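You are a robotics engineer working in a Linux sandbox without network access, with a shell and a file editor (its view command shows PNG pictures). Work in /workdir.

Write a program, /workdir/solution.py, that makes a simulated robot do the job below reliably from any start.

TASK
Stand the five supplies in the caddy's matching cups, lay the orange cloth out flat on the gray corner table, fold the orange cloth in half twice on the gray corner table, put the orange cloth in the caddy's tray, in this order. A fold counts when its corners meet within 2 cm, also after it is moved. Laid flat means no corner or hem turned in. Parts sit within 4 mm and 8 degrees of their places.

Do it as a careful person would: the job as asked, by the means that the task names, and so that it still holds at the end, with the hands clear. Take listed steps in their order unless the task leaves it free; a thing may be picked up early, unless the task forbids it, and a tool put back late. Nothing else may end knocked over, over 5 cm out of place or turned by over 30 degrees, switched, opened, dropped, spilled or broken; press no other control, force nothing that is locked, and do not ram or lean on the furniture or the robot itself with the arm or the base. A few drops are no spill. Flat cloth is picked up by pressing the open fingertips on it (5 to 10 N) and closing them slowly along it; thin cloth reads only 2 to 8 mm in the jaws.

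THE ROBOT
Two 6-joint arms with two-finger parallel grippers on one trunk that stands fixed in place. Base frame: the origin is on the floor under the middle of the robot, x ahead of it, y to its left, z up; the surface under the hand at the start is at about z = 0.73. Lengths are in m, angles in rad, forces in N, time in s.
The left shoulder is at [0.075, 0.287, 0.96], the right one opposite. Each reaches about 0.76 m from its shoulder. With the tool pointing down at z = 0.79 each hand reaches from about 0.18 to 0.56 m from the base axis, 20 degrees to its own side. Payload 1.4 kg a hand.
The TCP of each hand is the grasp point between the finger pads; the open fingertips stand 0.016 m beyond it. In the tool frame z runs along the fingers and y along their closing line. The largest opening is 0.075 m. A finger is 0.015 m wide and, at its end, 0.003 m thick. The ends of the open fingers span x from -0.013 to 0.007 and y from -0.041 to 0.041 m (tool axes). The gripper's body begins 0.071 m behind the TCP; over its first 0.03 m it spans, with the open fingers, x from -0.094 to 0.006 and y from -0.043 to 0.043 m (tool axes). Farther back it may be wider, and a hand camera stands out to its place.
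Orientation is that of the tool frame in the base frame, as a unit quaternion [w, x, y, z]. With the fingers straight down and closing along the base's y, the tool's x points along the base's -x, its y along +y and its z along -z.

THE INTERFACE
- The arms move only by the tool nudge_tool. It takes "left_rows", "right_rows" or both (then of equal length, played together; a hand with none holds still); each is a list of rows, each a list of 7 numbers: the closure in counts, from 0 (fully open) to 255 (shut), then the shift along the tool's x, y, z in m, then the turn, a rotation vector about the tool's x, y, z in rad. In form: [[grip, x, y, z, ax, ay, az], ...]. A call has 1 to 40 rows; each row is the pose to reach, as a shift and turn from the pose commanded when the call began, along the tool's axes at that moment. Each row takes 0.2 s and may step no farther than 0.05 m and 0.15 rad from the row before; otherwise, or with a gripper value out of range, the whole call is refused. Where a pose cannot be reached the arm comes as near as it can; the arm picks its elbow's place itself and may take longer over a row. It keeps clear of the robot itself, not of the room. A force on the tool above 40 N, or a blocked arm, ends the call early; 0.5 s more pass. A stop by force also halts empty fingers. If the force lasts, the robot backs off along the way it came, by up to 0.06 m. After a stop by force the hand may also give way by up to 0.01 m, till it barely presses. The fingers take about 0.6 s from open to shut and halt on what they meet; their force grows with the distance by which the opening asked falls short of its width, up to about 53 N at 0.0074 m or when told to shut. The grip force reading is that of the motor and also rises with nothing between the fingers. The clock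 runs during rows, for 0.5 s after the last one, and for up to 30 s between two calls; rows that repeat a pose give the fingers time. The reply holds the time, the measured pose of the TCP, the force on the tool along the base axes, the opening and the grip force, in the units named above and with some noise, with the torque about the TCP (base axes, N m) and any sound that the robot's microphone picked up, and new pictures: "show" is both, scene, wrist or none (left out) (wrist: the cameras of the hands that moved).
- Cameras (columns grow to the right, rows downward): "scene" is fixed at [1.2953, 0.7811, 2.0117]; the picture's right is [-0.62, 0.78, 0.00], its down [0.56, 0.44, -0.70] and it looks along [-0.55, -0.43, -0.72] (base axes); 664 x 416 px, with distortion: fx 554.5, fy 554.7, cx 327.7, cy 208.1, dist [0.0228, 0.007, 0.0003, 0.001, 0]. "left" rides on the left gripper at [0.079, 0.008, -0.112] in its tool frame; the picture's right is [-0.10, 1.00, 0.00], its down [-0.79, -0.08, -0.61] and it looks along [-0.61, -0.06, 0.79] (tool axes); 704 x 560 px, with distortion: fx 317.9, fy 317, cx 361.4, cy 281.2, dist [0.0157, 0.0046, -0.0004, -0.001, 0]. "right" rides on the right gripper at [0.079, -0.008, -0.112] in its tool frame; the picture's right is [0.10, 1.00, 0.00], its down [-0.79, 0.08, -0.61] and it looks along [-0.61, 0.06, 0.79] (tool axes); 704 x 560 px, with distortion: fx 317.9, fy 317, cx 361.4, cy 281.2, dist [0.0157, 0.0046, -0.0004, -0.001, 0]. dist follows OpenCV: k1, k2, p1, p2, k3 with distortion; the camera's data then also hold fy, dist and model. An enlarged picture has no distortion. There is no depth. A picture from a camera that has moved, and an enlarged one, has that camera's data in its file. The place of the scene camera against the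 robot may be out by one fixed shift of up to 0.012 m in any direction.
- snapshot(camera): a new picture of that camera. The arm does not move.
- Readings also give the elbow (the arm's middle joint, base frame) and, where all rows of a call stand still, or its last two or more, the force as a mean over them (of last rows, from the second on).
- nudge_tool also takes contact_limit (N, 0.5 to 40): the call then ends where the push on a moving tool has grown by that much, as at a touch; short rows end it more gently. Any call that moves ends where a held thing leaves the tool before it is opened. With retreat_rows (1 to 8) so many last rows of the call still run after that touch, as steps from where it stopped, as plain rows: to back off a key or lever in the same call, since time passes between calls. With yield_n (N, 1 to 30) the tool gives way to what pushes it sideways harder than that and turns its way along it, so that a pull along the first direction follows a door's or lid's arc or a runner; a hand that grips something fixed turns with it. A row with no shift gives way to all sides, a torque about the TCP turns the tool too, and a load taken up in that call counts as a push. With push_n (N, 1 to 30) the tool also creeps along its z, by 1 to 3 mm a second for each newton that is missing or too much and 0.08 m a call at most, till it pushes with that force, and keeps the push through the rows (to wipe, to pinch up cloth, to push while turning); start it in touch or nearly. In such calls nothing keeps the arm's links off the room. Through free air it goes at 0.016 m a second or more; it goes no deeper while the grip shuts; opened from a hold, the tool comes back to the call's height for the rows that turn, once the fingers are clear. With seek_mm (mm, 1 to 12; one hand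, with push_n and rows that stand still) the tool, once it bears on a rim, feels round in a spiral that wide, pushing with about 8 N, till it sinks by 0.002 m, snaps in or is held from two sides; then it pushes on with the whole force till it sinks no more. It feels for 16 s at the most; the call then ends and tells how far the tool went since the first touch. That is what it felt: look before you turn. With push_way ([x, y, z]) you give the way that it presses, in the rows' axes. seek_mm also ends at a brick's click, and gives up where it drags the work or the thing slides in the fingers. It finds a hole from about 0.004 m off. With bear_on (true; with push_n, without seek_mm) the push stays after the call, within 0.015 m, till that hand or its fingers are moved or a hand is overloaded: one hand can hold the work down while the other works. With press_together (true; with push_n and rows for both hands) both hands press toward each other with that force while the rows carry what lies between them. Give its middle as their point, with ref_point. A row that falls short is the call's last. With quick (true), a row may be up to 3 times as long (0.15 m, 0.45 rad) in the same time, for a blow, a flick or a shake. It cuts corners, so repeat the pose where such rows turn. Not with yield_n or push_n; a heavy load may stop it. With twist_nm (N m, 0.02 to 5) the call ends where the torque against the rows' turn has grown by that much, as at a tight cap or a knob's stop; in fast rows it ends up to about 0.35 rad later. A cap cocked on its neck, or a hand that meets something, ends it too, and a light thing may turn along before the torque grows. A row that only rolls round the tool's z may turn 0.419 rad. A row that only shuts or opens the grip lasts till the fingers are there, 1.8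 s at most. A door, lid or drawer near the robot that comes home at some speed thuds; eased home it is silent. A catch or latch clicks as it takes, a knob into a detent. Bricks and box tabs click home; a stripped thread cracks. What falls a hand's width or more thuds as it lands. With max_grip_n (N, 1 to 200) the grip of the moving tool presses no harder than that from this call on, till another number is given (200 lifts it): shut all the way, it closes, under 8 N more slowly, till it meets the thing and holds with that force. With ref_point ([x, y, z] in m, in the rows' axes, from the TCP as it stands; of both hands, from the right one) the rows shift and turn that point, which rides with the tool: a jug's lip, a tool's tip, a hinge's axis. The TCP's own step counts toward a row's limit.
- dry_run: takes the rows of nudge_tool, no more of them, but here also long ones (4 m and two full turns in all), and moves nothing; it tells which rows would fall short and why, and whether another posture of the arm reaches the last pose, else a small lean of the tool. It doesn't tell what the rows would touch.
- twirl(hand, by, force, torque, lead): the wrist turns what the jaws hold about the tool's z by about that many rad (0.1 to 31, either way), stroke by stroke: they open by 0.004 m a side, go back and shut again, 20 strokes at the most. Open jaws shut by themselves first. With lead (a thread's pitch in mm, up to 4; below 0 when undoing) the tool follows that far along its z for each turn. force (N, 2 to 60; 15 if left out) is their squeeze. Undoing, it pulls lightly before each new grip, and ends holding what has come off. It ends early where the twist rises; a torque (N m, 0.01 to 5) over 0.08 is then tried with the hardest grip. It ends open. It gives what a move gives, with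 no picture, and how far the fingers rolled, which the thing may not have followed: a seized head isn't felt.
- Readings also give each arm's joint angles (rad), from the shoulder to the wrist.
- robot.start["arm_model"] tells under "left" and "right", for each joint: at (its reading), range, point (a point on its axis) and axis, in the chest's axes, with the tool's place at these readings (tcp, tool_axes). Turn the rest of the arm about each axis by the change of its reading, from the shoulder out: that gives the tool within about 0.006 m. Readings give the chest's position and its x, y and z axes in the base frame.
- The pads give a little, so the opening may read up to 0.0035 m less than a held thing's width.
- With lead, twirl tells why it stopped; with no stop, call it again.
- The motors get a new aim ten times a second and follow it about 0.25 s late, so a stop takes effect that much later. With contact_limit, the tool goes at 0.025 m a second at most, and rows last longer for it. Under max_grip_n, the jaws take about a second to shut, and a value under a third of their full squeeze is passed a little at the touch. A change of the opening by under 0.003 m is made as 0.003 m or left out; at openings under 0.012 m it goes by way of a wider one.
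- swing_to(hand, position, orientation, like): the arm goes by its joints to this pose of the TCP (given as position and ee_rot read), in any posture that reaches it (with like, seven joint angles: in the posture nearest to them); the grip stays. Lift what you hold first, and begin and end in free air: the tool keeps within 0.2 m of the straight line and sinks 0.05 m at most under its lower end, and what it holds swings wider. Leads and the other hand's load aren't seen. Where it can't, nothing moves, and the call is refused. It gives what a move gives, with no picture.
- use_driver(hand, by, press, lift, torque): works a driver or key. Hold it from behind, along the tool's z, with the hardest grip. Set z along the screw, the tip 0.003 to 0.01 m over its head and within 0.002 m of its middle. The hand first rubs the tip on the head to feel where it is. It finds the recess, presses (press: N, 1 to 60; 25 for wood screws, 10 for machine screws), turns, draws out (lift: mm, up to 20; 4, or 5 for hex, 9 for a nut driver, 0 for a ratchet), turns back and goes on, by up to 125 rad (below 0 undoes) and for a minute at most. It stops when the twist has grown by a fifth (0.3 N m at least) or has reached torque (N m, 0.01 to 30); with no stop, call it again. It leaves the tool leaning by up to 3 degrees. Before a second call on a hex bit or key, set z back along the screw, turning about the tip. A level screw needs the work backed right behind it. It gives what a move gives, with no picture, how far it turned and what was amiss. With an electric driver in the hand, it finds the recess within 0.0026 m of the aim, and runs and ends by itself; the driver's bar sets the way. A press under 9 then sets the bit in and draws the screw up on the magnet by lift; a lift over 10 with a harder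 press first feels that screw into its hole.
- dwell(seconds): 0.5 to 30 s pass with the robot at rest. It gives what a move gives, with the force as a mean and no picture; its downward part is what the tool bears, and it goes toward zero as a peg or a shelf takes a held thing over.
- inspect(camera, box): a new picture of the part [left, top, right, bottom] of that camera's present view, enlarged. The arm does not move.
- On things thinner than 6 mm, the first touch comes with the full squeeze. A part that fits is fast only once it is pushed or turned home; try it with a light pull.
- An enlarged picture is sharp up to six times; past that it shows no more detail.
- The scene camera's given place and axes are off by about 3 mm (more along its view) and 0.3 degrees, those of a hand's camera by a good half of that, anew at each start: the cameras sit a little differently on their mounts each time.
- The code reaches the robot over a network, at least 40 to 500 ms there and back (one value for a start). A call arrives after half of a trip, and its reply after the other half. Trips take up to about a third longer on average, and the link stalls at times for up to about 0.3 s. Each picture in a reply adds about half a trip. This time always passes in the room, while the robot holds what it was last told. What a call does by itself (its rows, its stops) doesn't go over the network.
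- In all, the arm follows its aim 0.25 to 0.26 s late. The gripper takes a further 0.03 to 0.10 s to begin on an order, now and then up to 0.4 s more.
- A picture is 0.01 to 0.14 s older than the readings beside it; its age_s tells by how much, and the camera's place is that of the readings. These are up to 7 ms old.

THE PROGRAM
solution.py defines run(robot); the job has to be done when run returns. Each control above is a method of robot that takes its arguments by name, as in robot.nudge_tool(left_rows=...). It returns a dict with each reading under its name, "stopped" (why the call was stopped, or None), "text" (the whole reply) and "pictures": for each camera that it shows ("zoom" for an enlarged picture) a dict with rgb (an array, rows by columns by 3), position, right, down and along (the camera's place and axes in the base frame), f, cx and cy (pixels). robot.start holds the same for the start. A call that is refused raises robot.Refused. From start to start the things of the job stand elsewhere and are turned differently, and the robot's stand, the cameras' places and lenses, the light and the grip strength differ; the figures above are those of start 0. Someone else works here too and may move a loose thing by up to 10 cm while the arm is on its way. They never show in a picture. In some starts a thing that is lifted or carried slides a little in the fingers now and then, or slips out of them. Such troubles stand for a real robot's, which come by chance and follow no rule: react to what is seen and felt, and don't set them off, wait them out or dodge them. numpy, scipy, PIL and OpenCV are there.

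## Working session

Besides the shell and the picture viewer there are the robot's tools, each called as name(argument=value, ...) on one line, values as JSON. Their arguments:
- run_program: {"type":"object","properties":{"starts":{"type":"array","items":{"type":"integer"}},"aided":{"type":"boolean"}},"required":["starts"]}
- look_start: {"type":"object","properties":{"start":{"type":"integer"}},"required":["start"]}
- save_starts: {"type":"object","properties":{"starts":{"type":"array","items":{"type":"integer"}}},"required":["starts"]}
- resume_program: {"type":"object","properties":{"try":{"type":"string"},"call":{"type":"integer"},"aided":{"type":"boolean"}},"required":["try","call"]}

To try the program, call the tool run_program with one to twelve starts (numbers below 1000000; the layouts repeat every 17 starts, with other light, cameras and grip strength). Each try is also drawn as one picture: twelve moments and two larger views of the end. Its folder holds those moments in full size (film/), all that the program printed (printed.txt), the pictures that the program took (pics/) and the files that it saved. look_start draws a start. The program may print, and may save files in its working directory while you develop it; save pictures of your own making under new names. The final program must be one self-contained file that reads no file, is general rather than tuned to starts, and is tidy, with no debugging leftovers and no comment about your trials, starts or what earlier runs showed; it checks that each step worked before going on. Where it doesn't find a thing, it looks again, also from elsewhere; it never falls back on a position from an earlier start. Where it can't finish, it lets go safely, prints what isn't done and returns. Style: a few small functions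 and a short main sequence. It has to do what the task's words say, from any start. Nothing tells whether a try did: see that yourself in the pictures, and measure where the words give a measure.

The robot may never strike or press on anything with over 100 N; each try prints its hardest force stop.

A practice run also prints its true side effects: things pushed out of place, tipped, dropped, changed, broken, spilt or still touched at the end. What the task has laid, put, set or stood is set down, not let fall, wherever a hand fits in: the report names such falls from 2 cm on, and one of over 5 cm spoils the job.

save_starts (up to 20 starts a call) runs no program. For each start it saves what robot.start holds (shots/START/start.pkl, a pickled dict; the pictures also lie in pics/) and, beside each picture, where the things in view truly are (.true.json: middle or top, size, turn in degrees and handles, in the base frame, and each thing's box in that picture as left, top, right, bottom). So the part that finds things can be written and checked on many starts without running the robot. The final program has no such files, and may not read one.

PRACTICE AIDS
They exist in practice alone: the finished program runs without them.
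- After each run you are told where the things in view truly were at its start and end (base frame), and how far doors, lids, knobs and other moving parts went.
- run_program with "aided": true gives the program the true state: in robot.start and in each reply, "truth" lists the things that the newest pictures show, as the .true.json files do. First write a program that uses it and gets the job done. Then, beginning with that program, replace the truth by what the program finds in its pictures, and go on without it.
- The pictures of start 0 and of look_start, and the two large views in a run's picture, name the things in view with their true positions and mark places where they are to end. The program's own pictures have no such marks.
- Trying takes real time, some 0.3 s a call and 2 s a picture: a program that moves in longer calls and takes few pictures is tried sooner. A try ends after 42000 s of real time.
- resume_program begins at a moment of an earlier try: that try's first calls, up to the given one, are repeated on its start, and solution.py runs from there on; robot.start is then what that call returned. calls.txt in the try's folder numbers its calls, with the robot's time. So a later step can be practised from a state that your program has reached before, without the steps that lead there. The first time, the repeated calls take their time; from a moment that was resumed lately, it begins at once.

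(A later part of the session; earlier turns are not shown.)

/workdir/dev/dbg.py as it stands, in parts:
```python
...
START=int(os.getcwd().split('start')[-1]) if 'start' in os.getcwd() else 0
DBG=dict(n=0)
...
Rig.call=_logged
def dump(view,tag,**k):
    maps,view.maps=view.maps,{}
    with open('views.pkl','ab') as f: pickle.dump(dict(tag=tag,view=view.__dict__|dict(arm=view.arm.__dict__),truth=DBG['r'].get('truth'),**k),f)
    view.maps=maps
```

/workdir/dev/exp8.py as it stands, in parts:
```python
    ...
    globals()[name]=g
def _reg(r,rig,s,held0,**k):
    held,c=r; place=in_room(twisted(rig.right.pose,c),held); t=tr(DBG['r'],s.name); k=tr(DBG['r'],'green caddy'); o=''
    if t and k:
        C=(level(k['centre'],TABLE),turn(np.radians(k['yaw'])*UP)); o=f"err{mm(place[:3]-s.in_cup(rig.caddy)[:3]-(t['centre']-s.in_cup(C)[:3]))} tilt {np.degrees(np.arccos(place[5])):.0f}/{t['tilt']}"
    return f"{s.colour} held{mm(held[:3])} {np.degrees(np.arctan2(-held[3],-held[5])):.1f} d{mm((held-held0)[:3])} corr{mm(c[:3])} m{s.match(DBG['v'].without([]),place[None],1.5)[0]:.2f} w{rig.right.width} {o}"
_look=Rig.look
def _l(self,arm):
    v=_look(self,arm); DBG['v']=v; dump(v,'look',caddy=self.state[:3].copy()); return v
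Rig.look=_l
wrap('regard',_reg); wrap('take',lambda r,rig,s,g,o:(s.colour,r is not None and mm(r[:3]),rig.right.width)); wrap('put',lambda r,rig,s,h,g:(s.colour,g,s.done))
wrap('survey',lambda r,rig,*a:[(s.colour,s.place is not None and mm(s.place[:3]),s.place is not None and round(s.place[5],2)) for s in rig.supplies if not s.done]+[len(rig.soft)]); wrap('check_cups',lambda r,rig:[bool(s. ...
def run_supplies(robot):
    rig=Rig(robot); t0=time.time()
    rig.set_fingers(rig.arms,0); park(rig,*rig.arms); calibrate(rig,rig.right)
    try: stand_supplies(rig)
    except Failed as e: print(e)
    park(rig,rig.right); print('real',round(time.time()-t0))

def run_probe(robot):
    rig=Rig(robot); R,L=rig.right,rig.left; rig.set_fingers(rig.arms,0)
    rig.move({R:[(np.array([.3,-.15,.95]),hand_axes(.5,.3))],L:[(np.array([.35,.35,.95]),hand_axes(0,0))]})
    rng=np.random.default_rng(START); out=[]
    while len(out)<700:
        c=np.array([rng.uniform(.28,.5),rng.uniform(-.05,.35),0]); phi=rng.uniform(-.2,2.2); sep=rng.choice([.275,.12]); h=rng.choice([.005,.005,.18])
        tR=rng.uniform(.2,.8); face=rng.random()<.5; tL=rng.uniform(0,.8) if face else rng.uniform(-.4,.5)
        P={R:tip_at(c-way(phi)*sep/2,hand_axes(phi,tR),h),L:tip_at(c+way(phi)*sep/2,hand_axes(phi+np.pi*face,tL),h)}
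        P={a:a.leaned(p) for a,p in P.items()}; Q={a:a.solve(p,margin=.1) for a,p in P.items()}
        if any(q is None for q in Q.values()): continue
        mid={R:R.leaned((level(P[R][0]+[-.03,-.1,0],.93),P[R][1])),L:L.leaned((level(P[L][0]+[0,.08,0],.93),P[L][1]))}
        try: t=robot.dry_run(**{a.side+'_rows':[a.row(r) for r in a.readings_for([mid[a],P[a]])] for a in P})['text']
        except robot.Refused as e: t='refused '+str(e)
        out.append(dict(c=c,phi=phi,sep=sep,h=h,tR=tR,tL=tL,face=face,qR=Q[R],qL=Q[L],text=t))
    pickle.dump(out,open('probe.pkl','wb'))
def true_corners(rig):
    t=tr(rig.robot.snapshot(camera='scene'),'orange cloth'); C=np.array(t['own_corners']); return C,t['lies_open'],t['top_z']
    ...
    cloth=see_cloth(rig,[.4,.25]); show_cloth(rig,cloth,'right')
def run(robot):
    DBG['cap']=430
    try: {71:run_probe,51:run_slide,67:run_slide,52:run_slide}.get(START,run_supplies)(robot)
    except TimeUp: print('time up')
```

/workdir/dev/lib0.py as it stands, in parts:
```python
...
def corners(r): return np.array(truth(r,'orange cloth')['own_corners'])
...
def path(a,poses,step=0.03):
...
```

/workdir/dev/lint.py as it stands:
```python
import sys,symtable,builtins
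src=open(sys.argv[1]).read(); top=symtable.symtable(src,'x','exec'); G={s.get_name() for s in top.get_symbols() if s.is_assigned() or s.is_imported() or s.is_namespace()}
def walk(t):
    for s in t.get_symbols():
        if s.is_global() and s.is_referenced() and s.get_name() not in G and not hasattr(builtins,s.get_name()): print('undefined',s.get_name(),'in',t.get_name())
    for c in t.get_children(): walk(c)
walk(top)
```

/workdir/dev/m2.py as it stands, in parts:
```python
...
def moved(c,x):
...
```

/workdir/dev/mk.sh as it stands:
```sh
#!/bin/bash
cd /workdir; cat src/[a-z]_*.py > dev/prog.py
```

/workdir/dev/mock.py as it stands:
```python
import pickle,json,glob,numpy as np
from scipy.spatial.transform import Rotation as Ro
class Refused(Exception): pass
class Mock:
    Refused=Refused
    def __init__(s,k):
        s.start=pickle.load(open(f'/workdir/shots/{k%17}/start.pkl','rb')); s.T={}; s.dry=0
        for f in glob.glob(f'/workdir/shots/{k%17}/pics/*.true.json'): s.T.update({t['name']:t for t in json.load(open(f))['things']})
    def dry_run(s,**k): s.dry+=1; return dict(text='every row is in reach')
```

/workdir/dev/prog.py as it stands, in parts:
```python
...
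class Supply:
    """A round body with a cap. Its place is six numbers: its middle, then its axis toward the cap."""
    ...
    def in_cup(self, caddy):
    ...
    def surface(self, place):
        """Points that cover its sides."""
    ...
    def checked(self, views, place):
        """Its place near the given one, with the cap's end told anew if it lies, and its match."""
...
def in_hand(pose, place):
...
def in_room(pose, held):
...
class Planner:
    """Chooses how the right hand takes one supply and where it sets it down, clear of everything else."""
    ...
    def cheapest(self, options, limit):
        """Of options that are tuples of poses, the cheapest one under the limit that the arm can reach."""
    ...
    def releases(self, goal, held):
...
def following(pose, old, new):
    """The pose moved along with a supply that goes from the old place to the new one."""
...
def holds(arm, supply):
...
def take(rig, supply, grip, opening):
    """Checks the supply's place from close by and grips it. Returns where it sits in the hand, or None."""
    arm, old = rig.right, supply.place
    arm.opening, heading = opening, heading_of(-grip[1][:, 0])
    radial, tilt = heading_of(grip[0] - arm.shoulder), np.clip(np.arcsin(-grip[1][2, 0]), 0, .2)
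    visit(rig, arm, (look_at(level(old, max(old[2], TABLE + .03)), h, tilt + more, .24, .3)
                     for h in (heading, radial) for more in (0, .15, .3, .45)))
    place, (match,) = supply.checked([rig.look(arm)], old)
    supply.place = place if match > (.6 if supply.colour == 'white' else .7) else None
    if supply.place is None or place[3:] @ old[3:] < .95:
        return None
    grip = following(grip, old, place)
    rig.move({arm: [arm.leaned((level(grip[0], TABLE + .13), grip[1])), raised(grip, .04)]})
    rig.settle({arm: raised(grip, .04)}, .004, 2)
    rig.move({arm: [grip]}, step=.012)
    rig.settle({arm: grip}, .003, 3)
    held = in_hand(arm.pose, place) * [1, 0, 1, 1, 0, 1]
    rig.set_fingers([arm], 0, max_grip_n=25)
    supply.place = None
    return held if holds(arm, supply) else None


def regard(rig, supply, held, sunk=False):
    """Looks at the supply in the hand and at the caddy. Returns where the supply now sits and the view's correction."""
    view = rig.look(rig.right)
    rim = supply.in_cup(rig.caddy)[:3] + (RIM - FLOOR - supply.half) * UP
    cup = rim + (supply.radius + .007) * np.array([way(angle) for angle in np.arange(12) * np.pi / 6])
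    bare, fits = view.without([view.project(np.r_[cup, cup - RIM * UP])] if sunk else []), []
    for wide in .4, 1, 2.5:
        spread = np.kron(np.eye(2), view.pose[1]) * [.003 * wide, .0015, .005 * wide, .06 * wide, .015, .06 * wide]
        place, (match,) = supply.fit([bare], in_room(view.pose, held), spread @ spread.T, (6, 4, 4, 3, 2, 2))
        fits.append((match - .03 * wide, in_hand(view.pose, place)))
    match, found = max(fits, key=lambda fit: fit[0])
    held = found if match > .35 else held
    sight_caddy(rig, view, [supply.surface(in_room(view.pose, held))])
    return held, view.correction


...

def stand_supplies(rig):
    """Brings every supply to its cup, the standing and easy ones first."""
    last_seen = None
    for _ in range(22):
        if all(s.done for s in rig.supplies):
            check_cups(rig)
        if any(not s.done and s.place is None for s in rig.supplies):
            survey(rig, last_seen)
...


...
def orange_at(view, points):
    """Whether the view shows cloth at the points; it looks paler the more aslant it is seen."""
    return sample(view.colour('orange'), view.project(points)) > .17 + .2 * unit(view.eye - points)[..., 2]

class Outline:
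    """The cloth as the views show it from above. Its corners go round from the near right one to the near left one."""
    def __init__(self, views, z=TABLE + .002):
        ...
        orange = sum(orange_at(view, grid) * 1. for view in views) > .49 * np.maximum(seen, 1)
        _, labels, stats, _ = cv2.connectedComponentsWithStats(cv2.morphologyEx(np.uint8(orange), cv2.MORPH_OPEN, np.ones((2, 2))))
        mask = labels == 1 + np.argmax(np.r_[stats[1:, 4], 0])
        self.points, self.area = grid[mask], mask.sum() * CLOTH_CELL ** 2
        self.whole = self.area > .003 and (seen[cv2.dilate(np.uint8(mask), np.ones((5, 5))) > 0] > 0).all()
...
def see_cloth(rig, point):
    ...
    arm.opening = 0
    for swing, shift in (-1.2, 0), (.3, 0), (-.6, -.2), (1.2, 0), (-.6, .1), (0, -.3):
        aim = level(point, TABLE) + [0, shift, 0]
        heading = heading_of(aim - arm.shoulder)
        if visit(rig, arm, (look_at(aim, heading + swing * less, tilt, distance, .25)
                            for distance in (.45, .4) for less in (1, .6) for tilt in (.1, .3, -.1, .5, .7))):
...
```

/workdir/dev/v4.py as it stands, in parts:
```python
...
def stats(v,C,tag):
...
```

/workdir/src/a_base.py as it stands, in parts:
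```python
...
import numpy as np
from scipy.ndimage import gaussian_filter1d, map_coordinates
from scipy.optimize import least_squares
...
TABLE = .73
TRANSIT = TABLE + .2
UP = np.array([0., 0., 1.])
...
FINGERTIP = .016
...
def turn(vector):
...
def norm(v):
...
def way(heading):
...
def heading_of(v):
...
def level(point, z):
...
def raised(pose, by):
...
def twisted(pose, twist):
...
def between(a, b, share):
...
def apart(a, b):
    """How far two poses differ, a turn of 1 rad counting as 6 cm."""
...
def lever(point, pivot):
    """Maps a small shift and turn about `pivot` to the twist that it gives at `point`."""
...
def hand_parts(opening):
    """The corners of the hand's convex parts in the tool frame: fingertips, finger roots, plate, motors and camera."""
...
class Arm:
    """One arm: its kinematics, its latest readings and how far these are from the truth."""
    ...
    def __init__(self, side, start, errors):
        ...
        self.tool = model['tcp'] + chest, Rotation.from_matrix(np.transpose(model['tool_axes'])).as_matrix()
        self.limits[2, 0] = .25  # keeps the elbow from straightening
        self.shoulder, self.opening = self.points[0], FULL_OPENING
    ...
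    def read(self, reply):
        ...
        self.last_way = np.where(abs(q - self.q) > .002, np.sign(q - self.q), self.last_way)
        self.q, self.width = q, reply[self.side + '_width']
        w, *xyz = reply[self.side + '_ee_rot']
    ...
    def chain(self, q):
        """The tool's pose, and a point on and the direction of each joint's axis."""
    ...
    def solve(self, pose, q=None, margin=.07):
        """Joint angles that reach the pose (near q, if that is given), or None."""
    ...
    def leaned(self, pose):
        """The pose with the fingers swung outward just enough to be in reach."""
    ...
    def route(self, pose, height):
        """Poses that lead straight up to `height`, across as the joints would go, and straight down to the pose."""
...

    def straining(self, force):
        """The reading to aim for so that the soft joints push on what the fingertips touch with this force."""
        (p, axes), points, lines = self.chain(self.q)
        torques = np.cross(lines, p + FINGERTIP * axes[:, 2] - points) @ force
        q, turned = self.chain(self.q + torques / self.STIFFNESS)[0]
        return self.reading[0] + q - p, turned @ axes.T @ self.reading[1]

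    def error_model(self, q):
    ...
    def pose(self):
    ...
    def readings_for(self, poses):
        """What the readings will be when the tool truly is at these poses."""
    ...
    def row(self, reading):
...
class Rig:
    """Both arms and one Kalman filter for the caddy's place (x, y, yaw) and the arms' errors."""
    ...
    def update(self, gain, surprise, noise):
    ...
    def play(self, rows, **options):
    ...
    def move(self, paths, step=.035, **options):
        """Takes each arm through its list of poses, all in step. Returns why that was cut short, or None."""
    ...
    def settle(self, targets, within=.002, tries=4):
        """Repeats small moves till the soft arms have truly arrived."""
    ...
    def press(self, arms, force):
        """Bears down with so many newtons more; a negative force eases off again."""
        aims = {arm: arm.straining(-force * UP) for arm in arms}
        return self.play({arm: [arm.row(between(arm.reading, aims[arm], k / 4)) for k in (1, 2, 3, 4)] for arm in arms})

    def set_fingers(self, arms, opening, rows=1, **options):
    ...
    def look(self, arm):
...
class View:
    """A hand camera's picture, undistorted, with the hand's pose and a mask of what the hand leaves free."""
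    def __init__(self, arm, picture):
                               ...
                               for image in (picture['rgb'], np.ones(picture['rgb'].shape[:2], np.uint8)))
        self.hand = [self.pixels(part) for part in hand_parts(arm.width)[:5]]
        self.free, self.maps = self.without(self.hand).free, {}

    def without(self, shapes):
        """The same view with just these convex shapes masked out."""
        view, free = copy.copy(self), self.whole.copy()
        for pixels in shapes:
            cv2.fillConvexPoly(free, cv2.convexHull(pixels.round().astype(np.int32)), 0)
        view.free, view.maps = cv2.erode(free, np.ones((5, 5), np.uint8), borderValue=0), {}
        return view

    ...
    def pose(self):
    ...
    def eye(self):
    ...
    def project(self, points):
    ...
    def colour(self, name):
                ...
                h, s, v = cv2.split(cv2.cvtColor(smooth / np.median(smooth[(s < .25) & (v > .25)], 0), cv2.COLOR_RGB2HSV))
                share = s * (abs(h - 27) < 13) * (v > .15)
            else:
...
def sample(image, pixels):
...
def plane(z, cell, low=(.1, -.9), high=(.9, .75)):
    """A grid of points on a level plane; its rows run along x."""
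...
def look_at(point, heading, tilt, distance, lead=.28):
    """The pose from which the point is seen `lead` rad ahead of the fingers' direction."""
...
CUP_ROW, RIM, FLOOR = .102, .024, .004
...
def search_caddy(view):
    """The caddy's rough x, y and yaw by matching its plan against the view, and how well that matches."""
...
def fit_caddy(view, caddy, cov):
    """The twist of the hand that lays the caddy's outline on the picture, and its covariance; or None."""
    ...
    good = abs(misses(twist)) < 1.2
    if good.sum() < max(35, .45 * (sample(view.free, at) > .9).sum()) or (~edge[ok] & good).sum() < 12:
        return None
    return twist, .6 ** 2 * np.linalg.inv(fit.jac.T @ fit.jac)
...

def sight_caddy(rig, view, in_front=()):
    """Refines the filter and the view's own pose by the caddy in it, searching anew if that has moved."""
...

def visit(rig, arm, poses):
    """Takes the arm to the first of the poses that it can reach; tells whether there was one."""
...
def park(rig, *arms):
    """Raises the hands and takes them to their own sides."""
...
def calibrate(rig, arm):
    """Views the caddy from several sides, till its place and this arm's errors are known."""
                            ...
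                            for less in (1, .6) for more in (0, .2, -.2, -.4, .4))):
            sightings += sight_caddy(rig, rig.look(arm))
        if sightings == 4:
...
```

```bash
cd /workdir; python - <<'E'
s=open('src/a_base.py').read()
def rep(a,b):
    global s
    assert s.count(a)==1,a
    s=s.replace(a,b)
rep("self.limits[2, 0] = .25","self.limits[2, 0] = .38")
rep("from scipy.ndimage","from scipy.linalg import block_diag\nfrom scipy.ndimage")
rep("self.q, self.width = q, reply[self.side + '_width']","self.q, self.width, self.push = q, reply[self.side + '_width'], reply[self.side + '_wrist_force'][2]")
rep('''    def straining(self, force):
        """The reading to aim for so that the soft joints push on what the fingertips touch with this force."""
        (p, axes), points, lines = self.chain(self.q)
        torques = np.cross(lines, p + FINGERTIP * axes[:, 2] - points) @ force
        q, turned = self.chain(self.q + torques / self.STIFFNESS)[0]
        return self.reading[0] + q - p, turned @ axes.T @ self.reading[1]
''','''    def reading_after(self, turns):
        """What the reading will be once the joints have turned by so much."""
        (p, axes), (q, turned) = self.chain(self.q)[0], self.chain(self.q + turns)[0]
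        return self.reading[0] + q - p, turned @ axes.T @ self.reading[1]

    def straining(self, force):
        """The reading to aim for so that the soft joints push on what the fingertips touch with this force."""
        (p, axes), points, lines = self.chain(self.q)
        return self.reading_after(np.cross(lines, p + FINGERTIP * axes[:, 2] - points) @ force / self.STIFFNESS)

    def steering(self, point, shift):
        """The reading that shifts a point riding with the hand, without the elbow, which moves in jerks."""
        _, points, lines = self.chain(self.q)
        return self.reading_after(shift @ np.linalg.pinv(np.cross(lines, point - points) * np.c_[[1, 1, 0, 1, 0, 0]]))

    def shapes(self):
        p, axes = self.pose
        return [p + part @ axes.T for part in hand_parts(self.width)]
''')
rep('''        """Bears down with so many newtons more; a negative force eases off again."""
        aims = {arm: arm.straining(-force * UP) for arm in arms}
''','''        """Bears down with so many newtons more; with None, takes off whatever push the arms now have."""
        aims = {arm: arm.straining(UP * (max(arm.push, 0) if force is None else -force)) for arm in arms}
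''')
rep('''        self.hand = [self.pixels(part) for part in hand_parts(arm.width)[:5]]
        self.free, self.maps = self.without(self.hand).free, {}

    def without(self, shapes):
        """The same view with just these convex shapes masked out."""
        view, free = copy.copy(self), self.whole.copy()
        for pixels in shapes:
            cv2.fillConvexPoly(free, cv2.convexHull(pixels.round().astype(np.int32)), 0)
''','''        self.hand = [self.pixels(part) for part in hand_parts(arm.width)[:5]]
        self.free, self.maps = self.without([]).free, {}

    def without(self, shapes, hand=True):
        """The same view with these convex sets of points masked out, and its own hand too unless told otherwise."""
        view, free = copy.copy(self), self.whole.copy()
        ahead = self.pose[1] @ self.mount[1][:, 2]
        for pixels in hand * self.hand + [self.project(points) for points in shapes if ((points - self.eye) @ ahead).min() > .02]:
            cv2.fillConvexPoly(free, cv2.convexHull(pixels.round().astype(np.int32)), 0)
''')
rep('''    if good.sum() < max(35, .45 * (sample(view.free, at) > .9).sum()) or (~edge[ok] & good).sum() < 12:
''','''    visible = sample(view.free, at) > .9
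    if good.sum() < max(30, .45 * visible.sum()) or (~edge[ok] & good).sum() < .15 * (visible & ~edge).sum():
''')
a=s.index('def sight_caddy'); b=s.index('def visit')
s=s[:a]+'''def sight_caddy(rig, views, in_front=()):
    """Refines the filter and the views' own poses by the caddy in them, searching the first anew if that has moved."""
    noise = np.diag([.001] * 3 + [.0025] * 3) ** 2
    place, cov = rig.state[:3], rig.cov.copy()
    in_front = [*in_front, *(s.surface(s.in_cup(rig.caddy)) for s in rig.supplies if s.done)]
    for anew in (False, True) if place.any() else (True,):
        if anew:
            match, *place = search_caddy(views[0])
            if match < .3:
                return False
            cov[:3], cov[:, :3] = 0, 0
            cov[:3, :3] = np.diag([.012, .012, .07]) ** 2
        origin, sightings = level(place, TABLE), []
        for view in views:
            gain = rig.gain(view.arm, view.error[1])
            gain[:, :3] = -lever(view.pose[0], origin)[:, [0, 1, 5]]
            expected = gain @ cov @ gain.T + noise
            clear = view.without(in_front + [shape for other in rig.arms if other is not view.arm for shape in other.shapes()])
            fit = fit_caddy(clear, (origin, turn(place[2] * UP)), expected + 4 * noise)
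            if fit and (anew or fit[0] @ np.linalg.solve(expected + fit[1], fit[0]) < 40):
                sightings.append((view, gain, fit[0], noise + fit[1]))
        if sightings:
            seen, gains, twists, noises = zip(*sightings)
            rig.state[:3], rig.cov = place, cov
            explained = rig.update(np.concatenate(gains), np.concatenate(twists), block_diag(*noises))
            for view, correction in zip(seen, twists - explained.reshape(-1, 6)):
                view.correction = correction
            return True
    return False


'''+s[b:]
rep("sight_caddy(rig, rig.look(arm))","sight_caddy(rig, [rig.look(arm)])")
open('src/a_base.py','w').write(s)

s=open('src/e_see.py').read()
rep("> .17 + .2 * unit","> .1 + .45 * unit")
rep("""        _, labels, stats, _ = cv2.connectedComponentsWithStats(cv2.morphologyEx(np.uint8(orange), cv2.MORPH_OPEN, np.ones((2, 2))))
        mask = labels == 1 + np.argmax(np.r_[stats[1:, 4], 0])
""","""        _, labels, stats, _ = cv2.connectedComponentsWithStats(cv2.erode(np.uint8(orange), np.ones((5, 5))))
        mask = orange & (cv2.dilate(np.uint8(labels == 1 + np.argmax(np.r_[stats[1:, 4], 0])), np.ones((9, 9))) > 0)
""")
rep("distance, .25)","distance, .42)")
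rep("for swing, shift in (-1.2, 0), (.3, 0), (-.6, -.2), (1.2, 0), (-.6, .1), (0, -.3):","for swing, shift in (-.9, 0), (.3, 0), (-.6, -.15), (0, .1), (-1.2, 0), (0, -.3):")
open('src/e_see.py','w').write(s)

s=open('src/d_supplies.py').read()
rep("max_grip_n=25","max_grip_n=45")
a=s.index('def regard'); b=s.index('def stand_supplies')
s=s[:a]+'''def watch(rig, point):
    """Sets the left hand where its camera sees the point aslant from the left."""
    rig.left.opening, heading = 0, heading_of(rig.caddy[1][:, 1])
    visit(rig, rig.left, (look_at(point, heading + swing, tilt, distance, .33)
                          for distance in (.42, .47, .37) for swing in (-.95, -1.2, -.7, -1.5) for tilt in (.55, .7, .4)))


def regard(rig, supply, held, sunk=False):
    """Looks at the supply in the hand with both cameras. Returns where it now sits and the correction of the hand's pose."""
    side, own = rig.look(rig.left), rig.look(rig.right)
    rig.cov[:3, :3] += np.diag([.002, .002, .01]) ** 2  # a touch shifts the caddy
    sight_caddy(rig, [side, own], [supply.surface(in_room(own.pose, held))])
    rim = supply.in_cup(rig.caddy)[:3] + (RIM - FLOOR - supply.half) * UP
    cup = rim + (supply.radius + .006) * np.array([way(angle) for angle in np.arange(12) * np.pi / 6])
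    hiding = [np.r_[cup, cup - RIM * UP]] * sunk
    nearer = [points for s in rig.supplies if s.done for points in [s.surface(s.in_cup(rig.caddy))]
              if norm(points.mean(0) - side.eye) < norm(rim - side.eye)]
    views, fits = [own.without(hiding, hand=False), side.without(hiding + nearer + rig.right.shapes())], []
    for wide in .6, 2.5:
        spread = np.kron(np.eye(2), own.pose[1]) * [.003 * wide, .0015, .005 * wide, .06 * wide, .015, .06 * wide]
        place, matches = supply.fit(views, in_room(own.pose, held), spread @ spread.T, (6, 4, 4, 3, 2, 2))
        fits.append((matches.sum() - .05 * wide, in_hand(own.pose, place)))
    return max(fits, key=lambda fit: fit[0])[1], own.correction


class Landing:
    """The last centimetres of the held supply's way to its seat."""

    def __init__(self, rig, supply, held, correction, seat):
        self.rig, self.arm, self.supply, self.held, self.correction, self.seat = rig, rig.right, supply, held, correction, seat

    @property
    def foot(self):
        place = in_room(twisted(self.arm.pose, self.correction), self.held)
        return place[:3] - self.supply.half * place[3:]

    @property
    def off(self):
        """From where the foot belongs to where it is."""
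        return self.foot - self.seat[:3] + self.supply.half * self.seat[3:]

    def steer(self, shift):
        aim = self.arm.steering(self.foot, shift)
        self.rig.play({self.arm: [self.arm.row(between(self.arm.reading, aim, share)) for share in (.5, 1)]})

    def aim(self, height):
        """Sinks to just over this height above the seat, closing in on the middle meanwhile."""
        for _ in range(8):
            gap = self.off[2] - height
            if norm(self.off[:2]) < .0011 and gap < .0055:
                return
            self.steer(level(-self.off, -np.clip(.6 * (gap - .003), 0, .008) if gap > .001 else .006))

    def lower(self):
        """Goes down in short strokes till it is there or something bears it, then takes the push off."""
        for stroke in range(5):
            before = self.off[2]
            self.steer(-min(before + .002, .012) * UP)
            if self.off[2] < .001 or stroke and before - self.off[2] < .002:
                break
        self.rig.press([self.arm], None)


def insert(rig, supply, held, correction, release):
    """Lowers the supply into its cup, starting over if it lands on the rim. Tells whether it is in, and where in the hand."""
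    arm, depth = rig.right, RIM - FLOOR
    for _ in range(5):
        seat = supply.in_cup(rig.caddy)
        if (release[1] @ held[3:])[2] < .93:
            break
        upright = twisted(following(release, in_room(release, held), seat), -correction)
        rig.move({arm: [raised(upright, depth + .024), raised(upright, depth + .016)]}, step=.02)
        held, correction = regard(rig, supply, held)
        landing = Landing(rig, supply, held, correction, supply.in_cup(rig.caddy))
        if norm(landing.off[:2]) < .015 and holds(arm, supply):
            landing.aim(depth)
            landing.lower()
            held, correction = regard(rig, supply, held, sunk=True)
            off = Landing(rig, supply, held, correction, supply.in_cup(rig.caddy)).off
            if off[2] < .013 and norm(off[:2]) < .007:
                return True, held
            rig.move({arm: [raised(arm.pose, depth + .02 - off[2])]}, step=.015)
        if not holds(arm, supply):
            break
    return False, held


def put(rig, supply, held, goal):
    """Carries the supply to its cup or the tray and sets it down; the tray also takes what will not go in its cup."""
    arm, goals = rig.right, ['cup', 'cup', 'stand', 'stand', 'lay']
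    for goal in goals[goals.index(goal):]:
        planner = Planner(rig, supply)
        release = holds(arm, supply) and planner.cheapest(planner.releases(goal, held), 99)[1]
        if not release:
            continue
        rig.move({arm: arm.route(arm.leaned(raised(release, .06)), TRANSIT)})
        seat, correction, caddy = in_room(release, held), np.zeros(6), rig.caddy
        if goal == 'lay':
            sight_caddy(rig, [rig.look(arm)], [supply.surface(in_room(arm.pose, held))])
        elif holds(arm, supply):
            watch(rig, seat[:3] + .01 * UP)
            held, correction = regard(rig, supply, held)
        if goal != 'lay' and (apart(caddy, rig.caddy) > .015 or (release[1] @ held[3:])[2] < .97) or not holds(arm, supply):
            park(rig, rig.left)
        elif goal == 'cup':
            supply.done, held = insert(rig, supply, held, correction, release)
            if supply.done:
                return
            park(rig, rig.left)
        else:
            seat = np.r_[seat[:3] + rig.caddy[0] - caddy[0], seat[3:]]
            release = twisted(following(release, in_room(release, held), seat), -correction)
            rig.move({arm: [raised(release, .03), raised(release, .018)]}, step=.02)
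            rig.settle({arm: raised(release, .012)}, .004, 2)
            Landing(rig, supply, held, correction, seat).lower()
            supply.place = seat if holds(arm, supply) else None
            return


def let_go(rig, opening):
    """Opens the right hand gently, draws it straight up and takes the left one out of its way."""
    arm = rig.right
    arm.opening = min(arm.width, opening)
    rig.set_fingers([arm], opening, 3)
    rig.move({arm: [arm.leaned(raised(arm.pose, .05))]}, step=.015)
    if rig.left.pose[0][1] < .35:
        park(rig, rig.left)


def check_cups(rig):
    """Looks at the row of cups from two sides and notes which supplies truly stand in them."""
    arm, (origin, axes) = rig.right, rig.caddy
    arm.opening, point, views = 0, origin + axes @ [0, CUP_ROW, .03], []
    for swings in (.4, .2, 0), (-.4, -.6, -.2):
        if visit(rig, arm, (look_at(point, heading_of(axes[:, 1]) + swing, tilt, .32, .25) for swing in swings for tilt in (.4, .6, .2))):
            views.append(rig.look(arm))
    if views:
        sight_caddy(rig, views)
        for supply in rig.supplies:
            seat = supply.in_cup(rig.caddy)
            place, matches = supply.checked(views, seat)
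            supply.done = matches.max() > .4 and norm(place[:3] - seat[:3]) < .008


'''+s[b:]
open('src/d_supplies.py','w').write(s)

s=open('dev/dbg.py').read()
a=s.index('def dump')
s=s[:a]+'''def dump(view,tag,**k):
    d={a:b for a,b in view.__dict__.items() if a not in('maps','free','whole','rgb','arm')}
    with open('views.pkl','ab') as f: pickle.dump(dict(tag=tag,t=DBG['r']['t'],view=d|dict(arm=view.arm.__dict__),jpg=cv2.imencode('.jpg',view.rgb,[cv2.IMWRITE_JPEG_QUALITY,95])[1],whole=cv2.imencode('.png',view.whole)[1],truth=DBG['r'].get('truth'),**k),f)
NAMES=dict(white='alcohol bottle',purple='glue stick',yellow='grease jar',red='needle tube',blue='oil bottle')
mm=lambda v:np.round(np.array(v)*1e3).astype(int).tolist()
m1=lambda v:np.round(np.array(v)*1e3,1).tolist()
def log(*a):
    with open('log.txt','a') as f: print('%.0f'%DBG['r']['t'],*[str(x).replace(', ',',') for x in a],file=f)
def wrap(name,show,owner=None):
    f=getattr(owner,name) if owner else globals()[name]
    def g(*a,**k):
        r=f(*a,**k); log(name,show(r,*a,**k)); return r
    setattr(owner,name,g) if owner else globals().__setitem__(name,g)
_look=Rig.look
def _l(self,arm):
    v=_look(self,arm); DBG['v']=v; DBG.setdefault('T',{}).update({t['name']:t for t in DBG['r'].get('truth') or []})
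    dump(v,'look',state=self.state.copy(),cov=self.cov.copy(),done=[s.done for s in self.supplies],arms=[dict(a.__dict__) for a in self.arms]); return v
Rig.look=_l
_allows=Rig.allows
def _a(self,paths):
    rows={arm.side+'_rows':[arm.row(r) for r in arm.readings_for(poses)] for arm,poses in paths.items()}
    try: t=self.robot.dry_run(**rows)['text']
    except self.robot.Refused as e: t='fall short refused '+str(e)
    if 'fall short' in t:
        with open('dry.txt','a') as f: print(DBG['r']['t'],[(a.side,len(p),p[-1][0]) for a,p in paths.items()],t[:130].replace('\\n',' '),file=f)
    return 'fall short' not in t
Rig.allows=_a
'''
open('dev/dbg.py','w').write(s)
open('dev/load.py','w').write('''import pickle,glob,cv2,numpy as np
def load(f,M):
    out=[]
    with open(f,'rb') as h:
        while True:
            try: e=pickle.load(h)
            except EOFError: break
            a=M.Arm.__new__(M.Arm); a.__dict__=e['view']['arm']; v=M.View.__new__(M.View); v.__dict__=e['view']; v.arm=a; e['view']=v; out.append(e)
            if 'jpg' in e: v.rgb=cv2.imdecode(e.pop('jpg'),1); v.whole=cv2.imdecode(e.pop('whole'),0); v.maps={}; v.free=v.without([]).free
            if 'whole' not in v.__dict__: v.whole=np.uint8(v.rgb.max(2)>0); v.hand=[v.pixels(p) for p in M.hand_parts(a.width)[:5]]
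    return out
NAMES=dict(white='alcohol bottle',purple='glue stick',yellow='grease jar',red='needle tube',blue='oil bottle')
def truth(es):
    T={}
    for e in es: T.update({t['name']:t for t in e['truth'] or []})
    return T
''')
old=open('dev/exp8.py').read()
open('dev/sup.py','w').write('''
def _reg(r,rig,s,held0,**k):
    held,c=r; place=in_room(twisted(rig.right.pose,c),held); t=DBG['T'].get(s.name); k=DBG['T'].get('green caddy'); o=''
    if t and k:
        C=(level(k['centre'],TABLE),turn(np.radians(k['yaw'])*UP)); o=f"err{mm(place[:3]-s.in_cup(rig.caddy)[:3]-(t['centre']-s.in_cup(C)[:3]))} tilt {np.degrees(np.arccos(place[5])):.0f}/{t['tilt']}"
    return f"{s.colour} held{mm(held[:3])} {np.degrees(np.arctan2(-held[3],-held[5])):.0f} corr{mm(c[:3])} off{mm(place[:3]-s.half*place[3:]-s.in_cup(rig.caddy)[:3]+s.half*UP)} m{DBG['m']} {o}"
_fit=Supply.fit
def _f(self,*a): r=_fit(self,*a); DBG['m']=r[1].round(1).tolist(); return r
Supply.fit=_f
_steer=Landing.steer
def _s(self,shift): _steer(self,shift); DBG.setdefault('st',[]).append(m1(self.off))
Landing.steer=_s
wrap('aim',lambda r,l,h:(len(DBG.get('st',[])),DBG.pop('st',[0])[-2:]),Landing); wrap('lower',lambda r,l:[mm(np.array(x)/1e3) for x in DBG.pop('st')],Landing)
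wrap('regard',_reg); wrap('take',lambda r,rig,s,g,o:(s.colour,r is not None and mm(r[:3]),rig.right.width)); wrap('put',lambda r,rig,s,h,g:(s.colour,g,s.done))
wrap('survey',lambda r,rig,*a:[(s.colour,s.place is not None and int(s.place[5]>.9)) for s in rig.supplies if not s.done]); wrap('check_cups',lambda r,rig:[bool(s.done) for s in rig.supplies])
def begin(robot):
    rig=Rig(robot); rig.set_fingers(rig.arms,0); park(rig,*rig.arms)
    for arm in rig.arms: calibrate(rig,arm); park(rig,arm)
    return rig
def run_supplies(robot):
    rig=begin(robot)
    try: stand_supplies(rig)
    except Failed as e: print(e)
    park(rig,rig.right)
''')
open('dev/exp9.py','w').write(old[old.index('def true_corners'):old.index('def run(robot)')].replace("rig=Rig(robot); R,L=rig.right,rig.left\n    rig.set_fingers(rig.arms,0); park(rig,L,R); calibrate(rig,R); park(rig,R); calibrate(rig,L)","rig=begin(robot); R,L=rig.right,rig.left")+'''def run(robot):
    DBG['cap']=330
    try: (run_slide if START>50 else run_supplies)(robot)
    except (TimeUp,Failed) as e: print('ended',repr(e))
''')
E
dev/mk.sh; cat dev/prog.py dev/dbg.py dev/sup.py dev/exp9.py > solution.py; python dev/lint.py solution.py; cat > dev/v5.py <<'E'
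import sys; sys.path.insert(0,'dev')
import numpy as np,prog as M,load,time
from mock import Mock
for s in 51,67:
    V=[e['view'] for e in load.load(f'runs/015_start{s}/views.pkl',M) if e['view'].arm.side=='left'][4:]
    for n in 1,2: o=M.Outline(V[:n]); print(o.whole,o.area,o.corners[:,:2].round(3).tolist())
m=Mock(0); rig=M.Rig(m); t=time.time(); v=M.View(rig.left,m.start['pictures']['left']); print(M.sight_caddy(rig,[v]),rig.state[:3],v.correction,time.time()-t)
a=rig.right; p=a.pose[0]; print(a.steering(p,np.array([.003,0,-.005]))[0]-a.reading[0])
E
python dev/v5.py
```

```text
False 0.087672 [[0.388, 0.258], [0.688, 0.224], [0.786, 0.47], [0.504, 0.542]]
False 0.104256 [[0.388, 0.258], [0.888, 0.316], [0.898, 0.488], [0.432, 0.556]]
False 0.083672 [[0.426, 0.228], [0.722, 0.292], [0.656, 0.588], [0.392, 0.426]]
False 0.09245199999999999 [[0.426, 0.228], [0.722, 0.292], [0.652, 0.594], [0.358, 0.524]]
True [ 0.37462986 -0.13949517 -1.7327247 ] [-0.00032673 -0.00021194  0.00043733  0.0010627  -0.00054485  0.00019079] 1.886589527130127
[ 2.98257747e-03  3.67272373e-05 -5.04026822e-03]
```

```bash
cd /workdir; cat > dev/v5.py <<'E'
import sys; sys.path.insert(0,'dev')
import numpy as np,prog as M,load,cv2
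V=[e['view'] for e in load.load(f'runs/015_start51/views.pkl',M) if e['view'].arm.side=='left'][4:]
g=M.plane(M.TABLE+.002,.002,(.35,.15),(.9,.65)); T=[]
for v in V[:3]:
    im=cv2.remap(v.rgb,np.float32(v.project(g)),None,1); m=np.uint8(M.orange_at(v,g)); cv2.drawContours(im,cv2.findContours(m,cv2.RETR_LIST,1)[0],-1,(0,0,255)); T.append(im[::-1,::-1,::-1])
cv2.imwrite('dev/s1.png',cv2.resize(np.hstack(T),None,fx=1.3,fy=1.3))
E
python dev/v5.py
```

```text
(no output)
```

View /workdir/dev/s1.png

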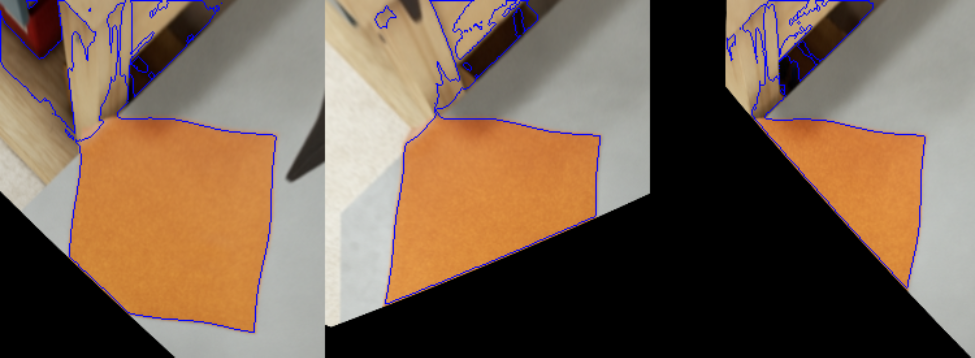

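```bash
cd /workdir; sed -i 's/share = s \* (abs(h - 27) < 13) \* (v > .15)/share = s * (abs(h - 27) < 13) * (v > .65)/' src/a_base.py; dev/mk.sh; cat dev/prog.py dev/dbg.py dev/sup.py dev/exp9.py > solution.py; python dev/lint.py solution.py; python - <<'E'
import sys; sys.path.insert(0,'dev')
import numpy as np,prog as M,load
V=[e['view'] for e in load.load(f'runs/015_start51/views.pkl',M) if e['view'].arm.side=='left'][4:]
for n in 1,2,3: o=M.Outline(V[:n]); print(o.whole,o.area,o.corners[:,:2].round(3).tolist())
E
```

```text
False 0.087364 [[0.388, 0.258], [0.688, 0.224], [0.786, 0.47], [0.504, 0.542]]
False 0.09069999999999999 [[0.388, 0.258], [0.688, 0.224], [0.786, 0.472], [0.432, 0.556]]
False 0.088212 [[0.388, 0.258], [0.69, 0.226], [0.72, 0.494], [0.432, 0.556]]
```

run_program(starts=[1,4,8,51,67], aided=true)

```text
start 1: the program ran to its end; ended at 330 s after 187 calls; force stops 0; side effects: bed needles is still touched; picture: runs/016_start1/film.png
truly, at the start (base frame, m): green caddy middle [0.437, -0.204, 0.742], turned -76.0 degrees; alcohol bottle middle [0.362, -0.483, 0.783], turned -87.0 degrees; glue stick middle [0.363, -0.407, 0.778], turned -93.0 degrees; grease jar middle [0.413, -0.549, 0.756], turned -146.0 degrees; needle tube middle [0.436, -0.451, 0.773], turned -93.0 degrees; oil bottle middle [0.513, -0.415, 0.771], turned -93.0 degrees; orange cloth middle [0.563, 0.342, 0.731], its own corners [[0.365, 0.441, 0.731], [0.461, 0.155, 0.731], [0.751, 0.246, 0.731], [0.655, 0.532, 0.733]], 100% lying open; gray corner table top [0.526, -0.156, 0.73], turned -90.0 degrees; caddy's tray top [0.403, -0.212, 0.734], turned -76.0 degrees; supplies board middle [0.436, -0.451, 0.736], turned -93.0 degrees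; teal t-shirt middle [0.6, -0.661, 0.772], its own corners (two of the hem, then the upper outer ends) [[0.504, -0.671, 0.732], [0.621, -0.648, 0.731], [0.505, -0.735, 0.74], [0.523, -0.597, 0.733]], the middle of its top edge [0.683, -0.713, 0.74], 11% lying open
truly, at the end (base frame, m): green caddy middle [0.417, -0.215, 0.742], turned -85.0 degrees; alcohol bottle middle [0.362, -0.482, 0.783], turned -87.0 degrees; glue stick middle [0.363, -0.407, 0.778], turned -93.0 degrees; grease jar middle [0.52, -0.217, 0.756], turned -148.0 degrees; needle tube middle [0.542, -0.28, 0.78], turned 22.0 degrees; oil bottle middle [0.526, -0.297, 0.77], turned -96.0 degrees; orange cloth middle [0.563, 0.342, 0.731], its own corners [[0.365, 0.441, 0.731], [0.461, 0.155, 0.731], [0.751, 0.246, 0.731], [0.655, 0.532, 0.733]], 100% lying open; gray corner table top [0.526, -0.156, 0.73], turned -90.0 degrees; caddy's tray top [0.383, -0.218, 0.734], turned -85.0 degrees; supplies board middle [0.436, -0.45, 0.736], turned -93.0 degrees; teal t-shirt middle [0.6, -0.661, 0.772], its own corners (two of the hem, then the upper outer ends) [[0.504, -0.671, 0.732], [0.621, -0.648, 0.731], [0.505, -0.735, 0.74], [0.523, -0.597, 0.733]], the middle of its top edge [0.683, -0.713, 0.74], 11% lying open
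ended TimeUp()

start 4: the program ran to its end; ended at 330 s after 202 calls; force stops 0; side effects: bed oil is still touched; picture: runs/016_start4/film.png
truly, at the start (base frame, m): green caddy middle [0.433, -0.077, 0.742], turned -71.0 degrees; alcohol bottle middle [0.362, -0.584, 0.748], turned 0.0 degrees; glue stick middle [0.442, -0.556, 0.743], turned -178.0 degrees; grease jar middle [0.257, -0.513, 0.758], turned 166.0 degrees; needle tube middle [0.36, -0.433, 0.773], turned -87.0 degrees; oil bottle middle [0.433, -0.389, 0.771], turned -87.0 degrees; orange cloth middle [0.574, 0.335, 0.731], its own corners [[0.425, 0.499, 0.731], [0.411, 0.197, 0.731], [0.714, 0.177, 0.731], [0.728, 0.479, 0.733]], 100% lying open; gray corner table top [0.491, -0.12, 0.73], turned -90.0 degrees; caddy's tray top [0.4, -0.088, 0.734], turned -71.0 degrees; supplies board middle [0.361, -0.433, 0.736], turned -87.0 degrees; teal t-shirt middle [0.564, -0.625, 0.772], its own corners (two of the hem, then the upper outer ends) [[0.469, -0.635, 0.732], [0.586, -0.613, 0.731], [0.47, -0.7, 0.74], [0.488, -0.562, 0.733]], the middle of its top edge [0.648, -0.678, 0.74], 11% lying open
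truly, at the end (base frame, m): green caddy middle [0.433, -0.077, 0.742], turned -71.0 degrees; alcohol bottle middle [0.362, -0.584, 0.748], turned 0.0 degrees; glue stick middle [0.442, -0.556, 0.743], turned -178.0 degrees; grease jar middle [0.257, -0.514, 0.758], turned 166.0 degrees; needle tube middle [0.359, -0.433, 0.773], turned -86.0 degrees; oil bottle middle [0.562, -0.11, 0.841], turned 177.0 degrees; orange cloth middle [0.574, 0.335, 0.731], its own corners [[0.425, 0.499, 0.731], [0.411, 0.197, 0.731], [0.714, 0.177, 0.731], [0.728, 0.479, 0.733]], 100% lying open; gray corner table top [0.491, -0.12, 0.73], turned -90.0 degrees; caddy's tray top [0.4, -0.088, 0.734], turned -71.0 degrees; supplies board middle [0.36, -0.433, 0.736], turned -86.0 degrees
ended TimeUp()

start 8: the program ran to its end; ended at 335 s after 176 calls; force stops 0; side effects: bed needles is still touched; picture: runs/016_start8/film.png
truly, at the start (base frame, m): green caddy middle [0.349, -0.195, 0.742], turned -96.0 degrees; alcohol bottle middle [0.386, -0.565, 0.783], turned 32.0 degrees; glue stick middle [0.22, -0.447, 0.778], turned -90.0 degrees; grease jar middle [0.182, -0.56, 0.758], turned 28.0 degrees; needle tube middle [0.295, -0.487, 0.773], turned -90.0 degrees; oil bottle middle [0.295, -0.611, 0.74], turned 4.0 degrees; orange cloth middle [0.526, 0.305, 0.73], its own corners [[0.389, 0.48, 0.731], [0.354, 0.179, 0.731], [0.655, 0.138, 0.731], [0.662, 0.41, 0.674]], 100% lying open; gray corner table top [0.42, -0.191, 0.73], turned -90.0 degrees; caddy's tray top [0.315, -0.191, 0.734], turned -96.0 degrees; supplies board middle [0.295, -0.487, 0.736], turned -90.0 degrees; teal t-shirt middle [0.493, -0.696, 0.772], its own corners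 (two of the hem, then the upper outer ends) [[0.398, -0.706, 0.732], [0.515, -0.683, 0.731], [0.399, -0.77, 0.74], [0.417, -0.633, 0.733]], the middle of its top edge [0.577, -0.749, 0.74], 11% lying open
truly, at the end (base frame, m): green caddy middle [0.349, -0.195, 0.742], turned -96.0 degrees; alcohol bottle middle [0.385, -0.564, 0.783], turned 32.0 degrees; glue stick middle [0.22, -0.447, 0.778], turned -90.0 degrees; grease jar middle [0.45, -0.218, 0.756], turned 7.0 degrees; needle tube middle [0.451, -0.249, 0.844], turned -133.0 degrees; oil bottle middle [0.295, -0.611, 0.74], turned 4.0 degrees; orange cloth middle [0.526, 0.305, 0.73], its own corners [[0.389, 0.48, 0.731], [0.354, 0.179, 0.731], [0.655, 0.138, 0.731], [0.662, 0.41, 0.674]], 100% lying open; gray corner table top [0.42, -0.191, 0.73], turned -90.0 degrees; caddy's tray top [0.315, -0.191, 0.734], turned -96.0 degrees; supplies board middle [0.295, -0.486, 0.736], turned -90.0 degrees; teal t-shirt middle [0.493, -0.696, 0.772], its own corners (two of the hem, then the upper outer ends) [[0.398, -0.706, 0.732], [0.515, -0.683, 0.731], [0.399, -0.77, 0.74], [0.417, -0.633, 0.733]], the middle of its top edge [0.577, -0.749, 0.74], 11% lying open
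ended TimeUp()

start 51: the program ran to its end; ended at 80 s after 58 calls; force stops 0; side effects: none; picture: runs/016_start51/film.png
truly, at the start (base frame, m): green caddy middle [0.383, -0.144, 0.742], turned -97.0 degrees; alcohol bottle middle [0.412, -0.538, 0.748], turned -1.0 degrees; glue stick middle [0.354, -0.466, 0.778], turned -104.0 degrees; grease jar middle [0.279, -0.436, 0.758], turned -84.0 degrees; needle tube middle [0.349, -0.388, 0.773], turned -84.0 degrees; oil bottle middle [0.42, -0.341, 0.771], turned -84.0 degrees; orange cloth middle [0.554, 0.382, 0.731], its own corners [[0.41, 0.551, 0.731], [0.387, 0.249, 0.731], [0.689, 0.22, 0.731], [0.709, 0.519, 0.714]], 100% lying open; gray corner table top [0.456, -0.085, 0.73], turned -90.0 degrees; caddy's tray top [0.348, -0.14, 0.734], turned -97.0 degrees; supplies board middle [0.349, -0.388, 0.736], turned -84.0 degrees; teal t-shirt middle [0.529, -0.59, 0.772], its own corners (two of the hem, then the upper outer ends) [[0.434, -0.6, 0.732], [0.55, -0.577, 0.731], [0.434, -0.664, 0.74], [0.452, -0.527, 0.733]], the middle of its top edge [0.613, -0.642, 0.74], 11% lying open
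truly, at the end (base frame, m): green caddy middle [0.383, -0.144, 0.742], turned -97.0 degrees; alcohol bottle middle [0.412, -0.538, 0.748], turned -1.0 degrees; glue stick middle [0.354, -0.466, 0.778], turned -104.0 degrees; grease jar middle [0.279, -0.436, 0.758], turned -84.0 degrees; needle tube middle [0.349, -0.388, 0.773], turned -84.0 degrees; oil bottle middle [0.42, -0.341, 0.771], turned -84.0 degrees; orange cloth middle [0.554, 0.382, 0.731], its own corners [[0.41, 0.551, 0.731], [0.387, 0.249, 0.731], [0.689, 0.22, 0.731], [0.709, 0.519, 0.714]], 100% lying open; gray corner table top [0.456, -0.085, 0.73], turned -90.0 degrees; caddy's tray top [0.348, -0.14, 0.734], turned -97.0 degrees; supplies board middle [0.349, -0.388, 0.736], turned -84.0 degrees; teal t-shirt middle [0.529, -0.59, 0.772], its own corners (two of the hem, then the upper outer ends) [[0.434, -0.6, 0.732], [0.55, -0.577, 0.731], [0.434, -0.664, 0.74], [0.452, -0.527, 0.733]], the middle of its top edge [0.613, -0.642, 0.74], 11% lying open

start 67: the program ran to its end; ended at 88 s after 53 calls; force stops 0; side effects: none; picture: runs/016_start67/film.png
truly, at the start (base frame, m): green caddy middle [0.476, -0.137, 0.742], turned -84.0 degrees; alcohol bottle middle [0.445, -0.456, 0.783], turned 175.0 degrees; glue stick middle [0.274, -0.489, 0.772], turned -22.0 degrees; grease jar middle [0.353, -0.423, 0.758], turned -90.0 degrees; needle tube middle [0.428, -0.384, 0.773], turned -90.0 degrees; oil bottle middle [0.53, -0.358, 0.771], turned -135.0 degrees; orange cloth middle [0.539, 0.402, 0.731], its own corners [[0.35, 0.516, 0.731], [0.422, 0.223, 0.731], [0.718, 0.291, 0.731], [0.645, 0.584, 0.733]], 100% lying open; gray corner table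 top [0.526, -0.085, 0.73], turned -90.0 degrees; caddy's tray top [0.441, -0.14, 0.734], turned -84.0 degrees; supplies board middle [0.428, -0.384, 0.736], turned -90.0 degrees; teal t-shirt middle [0.6, -0.59, 0.772], its own corners (two of the hem, then the upper outer ends) [[0.504, -0.6, 0.732], [0.621, -0.577, 0.731], [0.505, -0.664, 0.74], [0.523, -0.527, 0.733]], the middle of its top edge [0.683, -0.642, 0.74], 11% lying open
truly, at the end (base frame, m): green caddy middle [0.476, -0.137, 0.742], turned -84.0 degrees; alcohol bottle middle [0.445, -0.456, 0.783], turned 175.0 degrees; glue stick middle [0.274, -0.489, 0.772], turned -22.0 degrees; grease jar middle [0.353, -0.423, 0.758], turned -90.0 degrees; needle tube middle [0.428, -0.384, 0.773], turned -90.0 degrees; oil bottle middle [0.53, -0.358, 0.771], turned -135.0 degrees; orange cloth middle [0.539, 0.402, 0.731], its own corners [[0.35, 0.516, 0.731], [0.422, 0.223, 0.731], [0.718, 0.291, 0.731], [0.645, 0.584, 0.733]], 100% lying open; gray corner table top [0.526, -0.085, 0.73], turned -90.0 degrees; caddy's tray top [0.441, -0.14, 0.734], turned -84.0 degrees; supplies board middle [0.428, -0.384, 0.736], turned -90.0 degrees; teal t-shirt middle [0.6, -0.59, 0.772], its own corners (two of the hem, then the upper outer ends) [[0.504, -0.6, 0.732], [0.621, -0.577, 0.731], [0.505, -0.664, 0.74], [0.523, -0.527, 0.733]], the middle of its top edge [0.683, -0.642, 0.74], 11% lying open
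```

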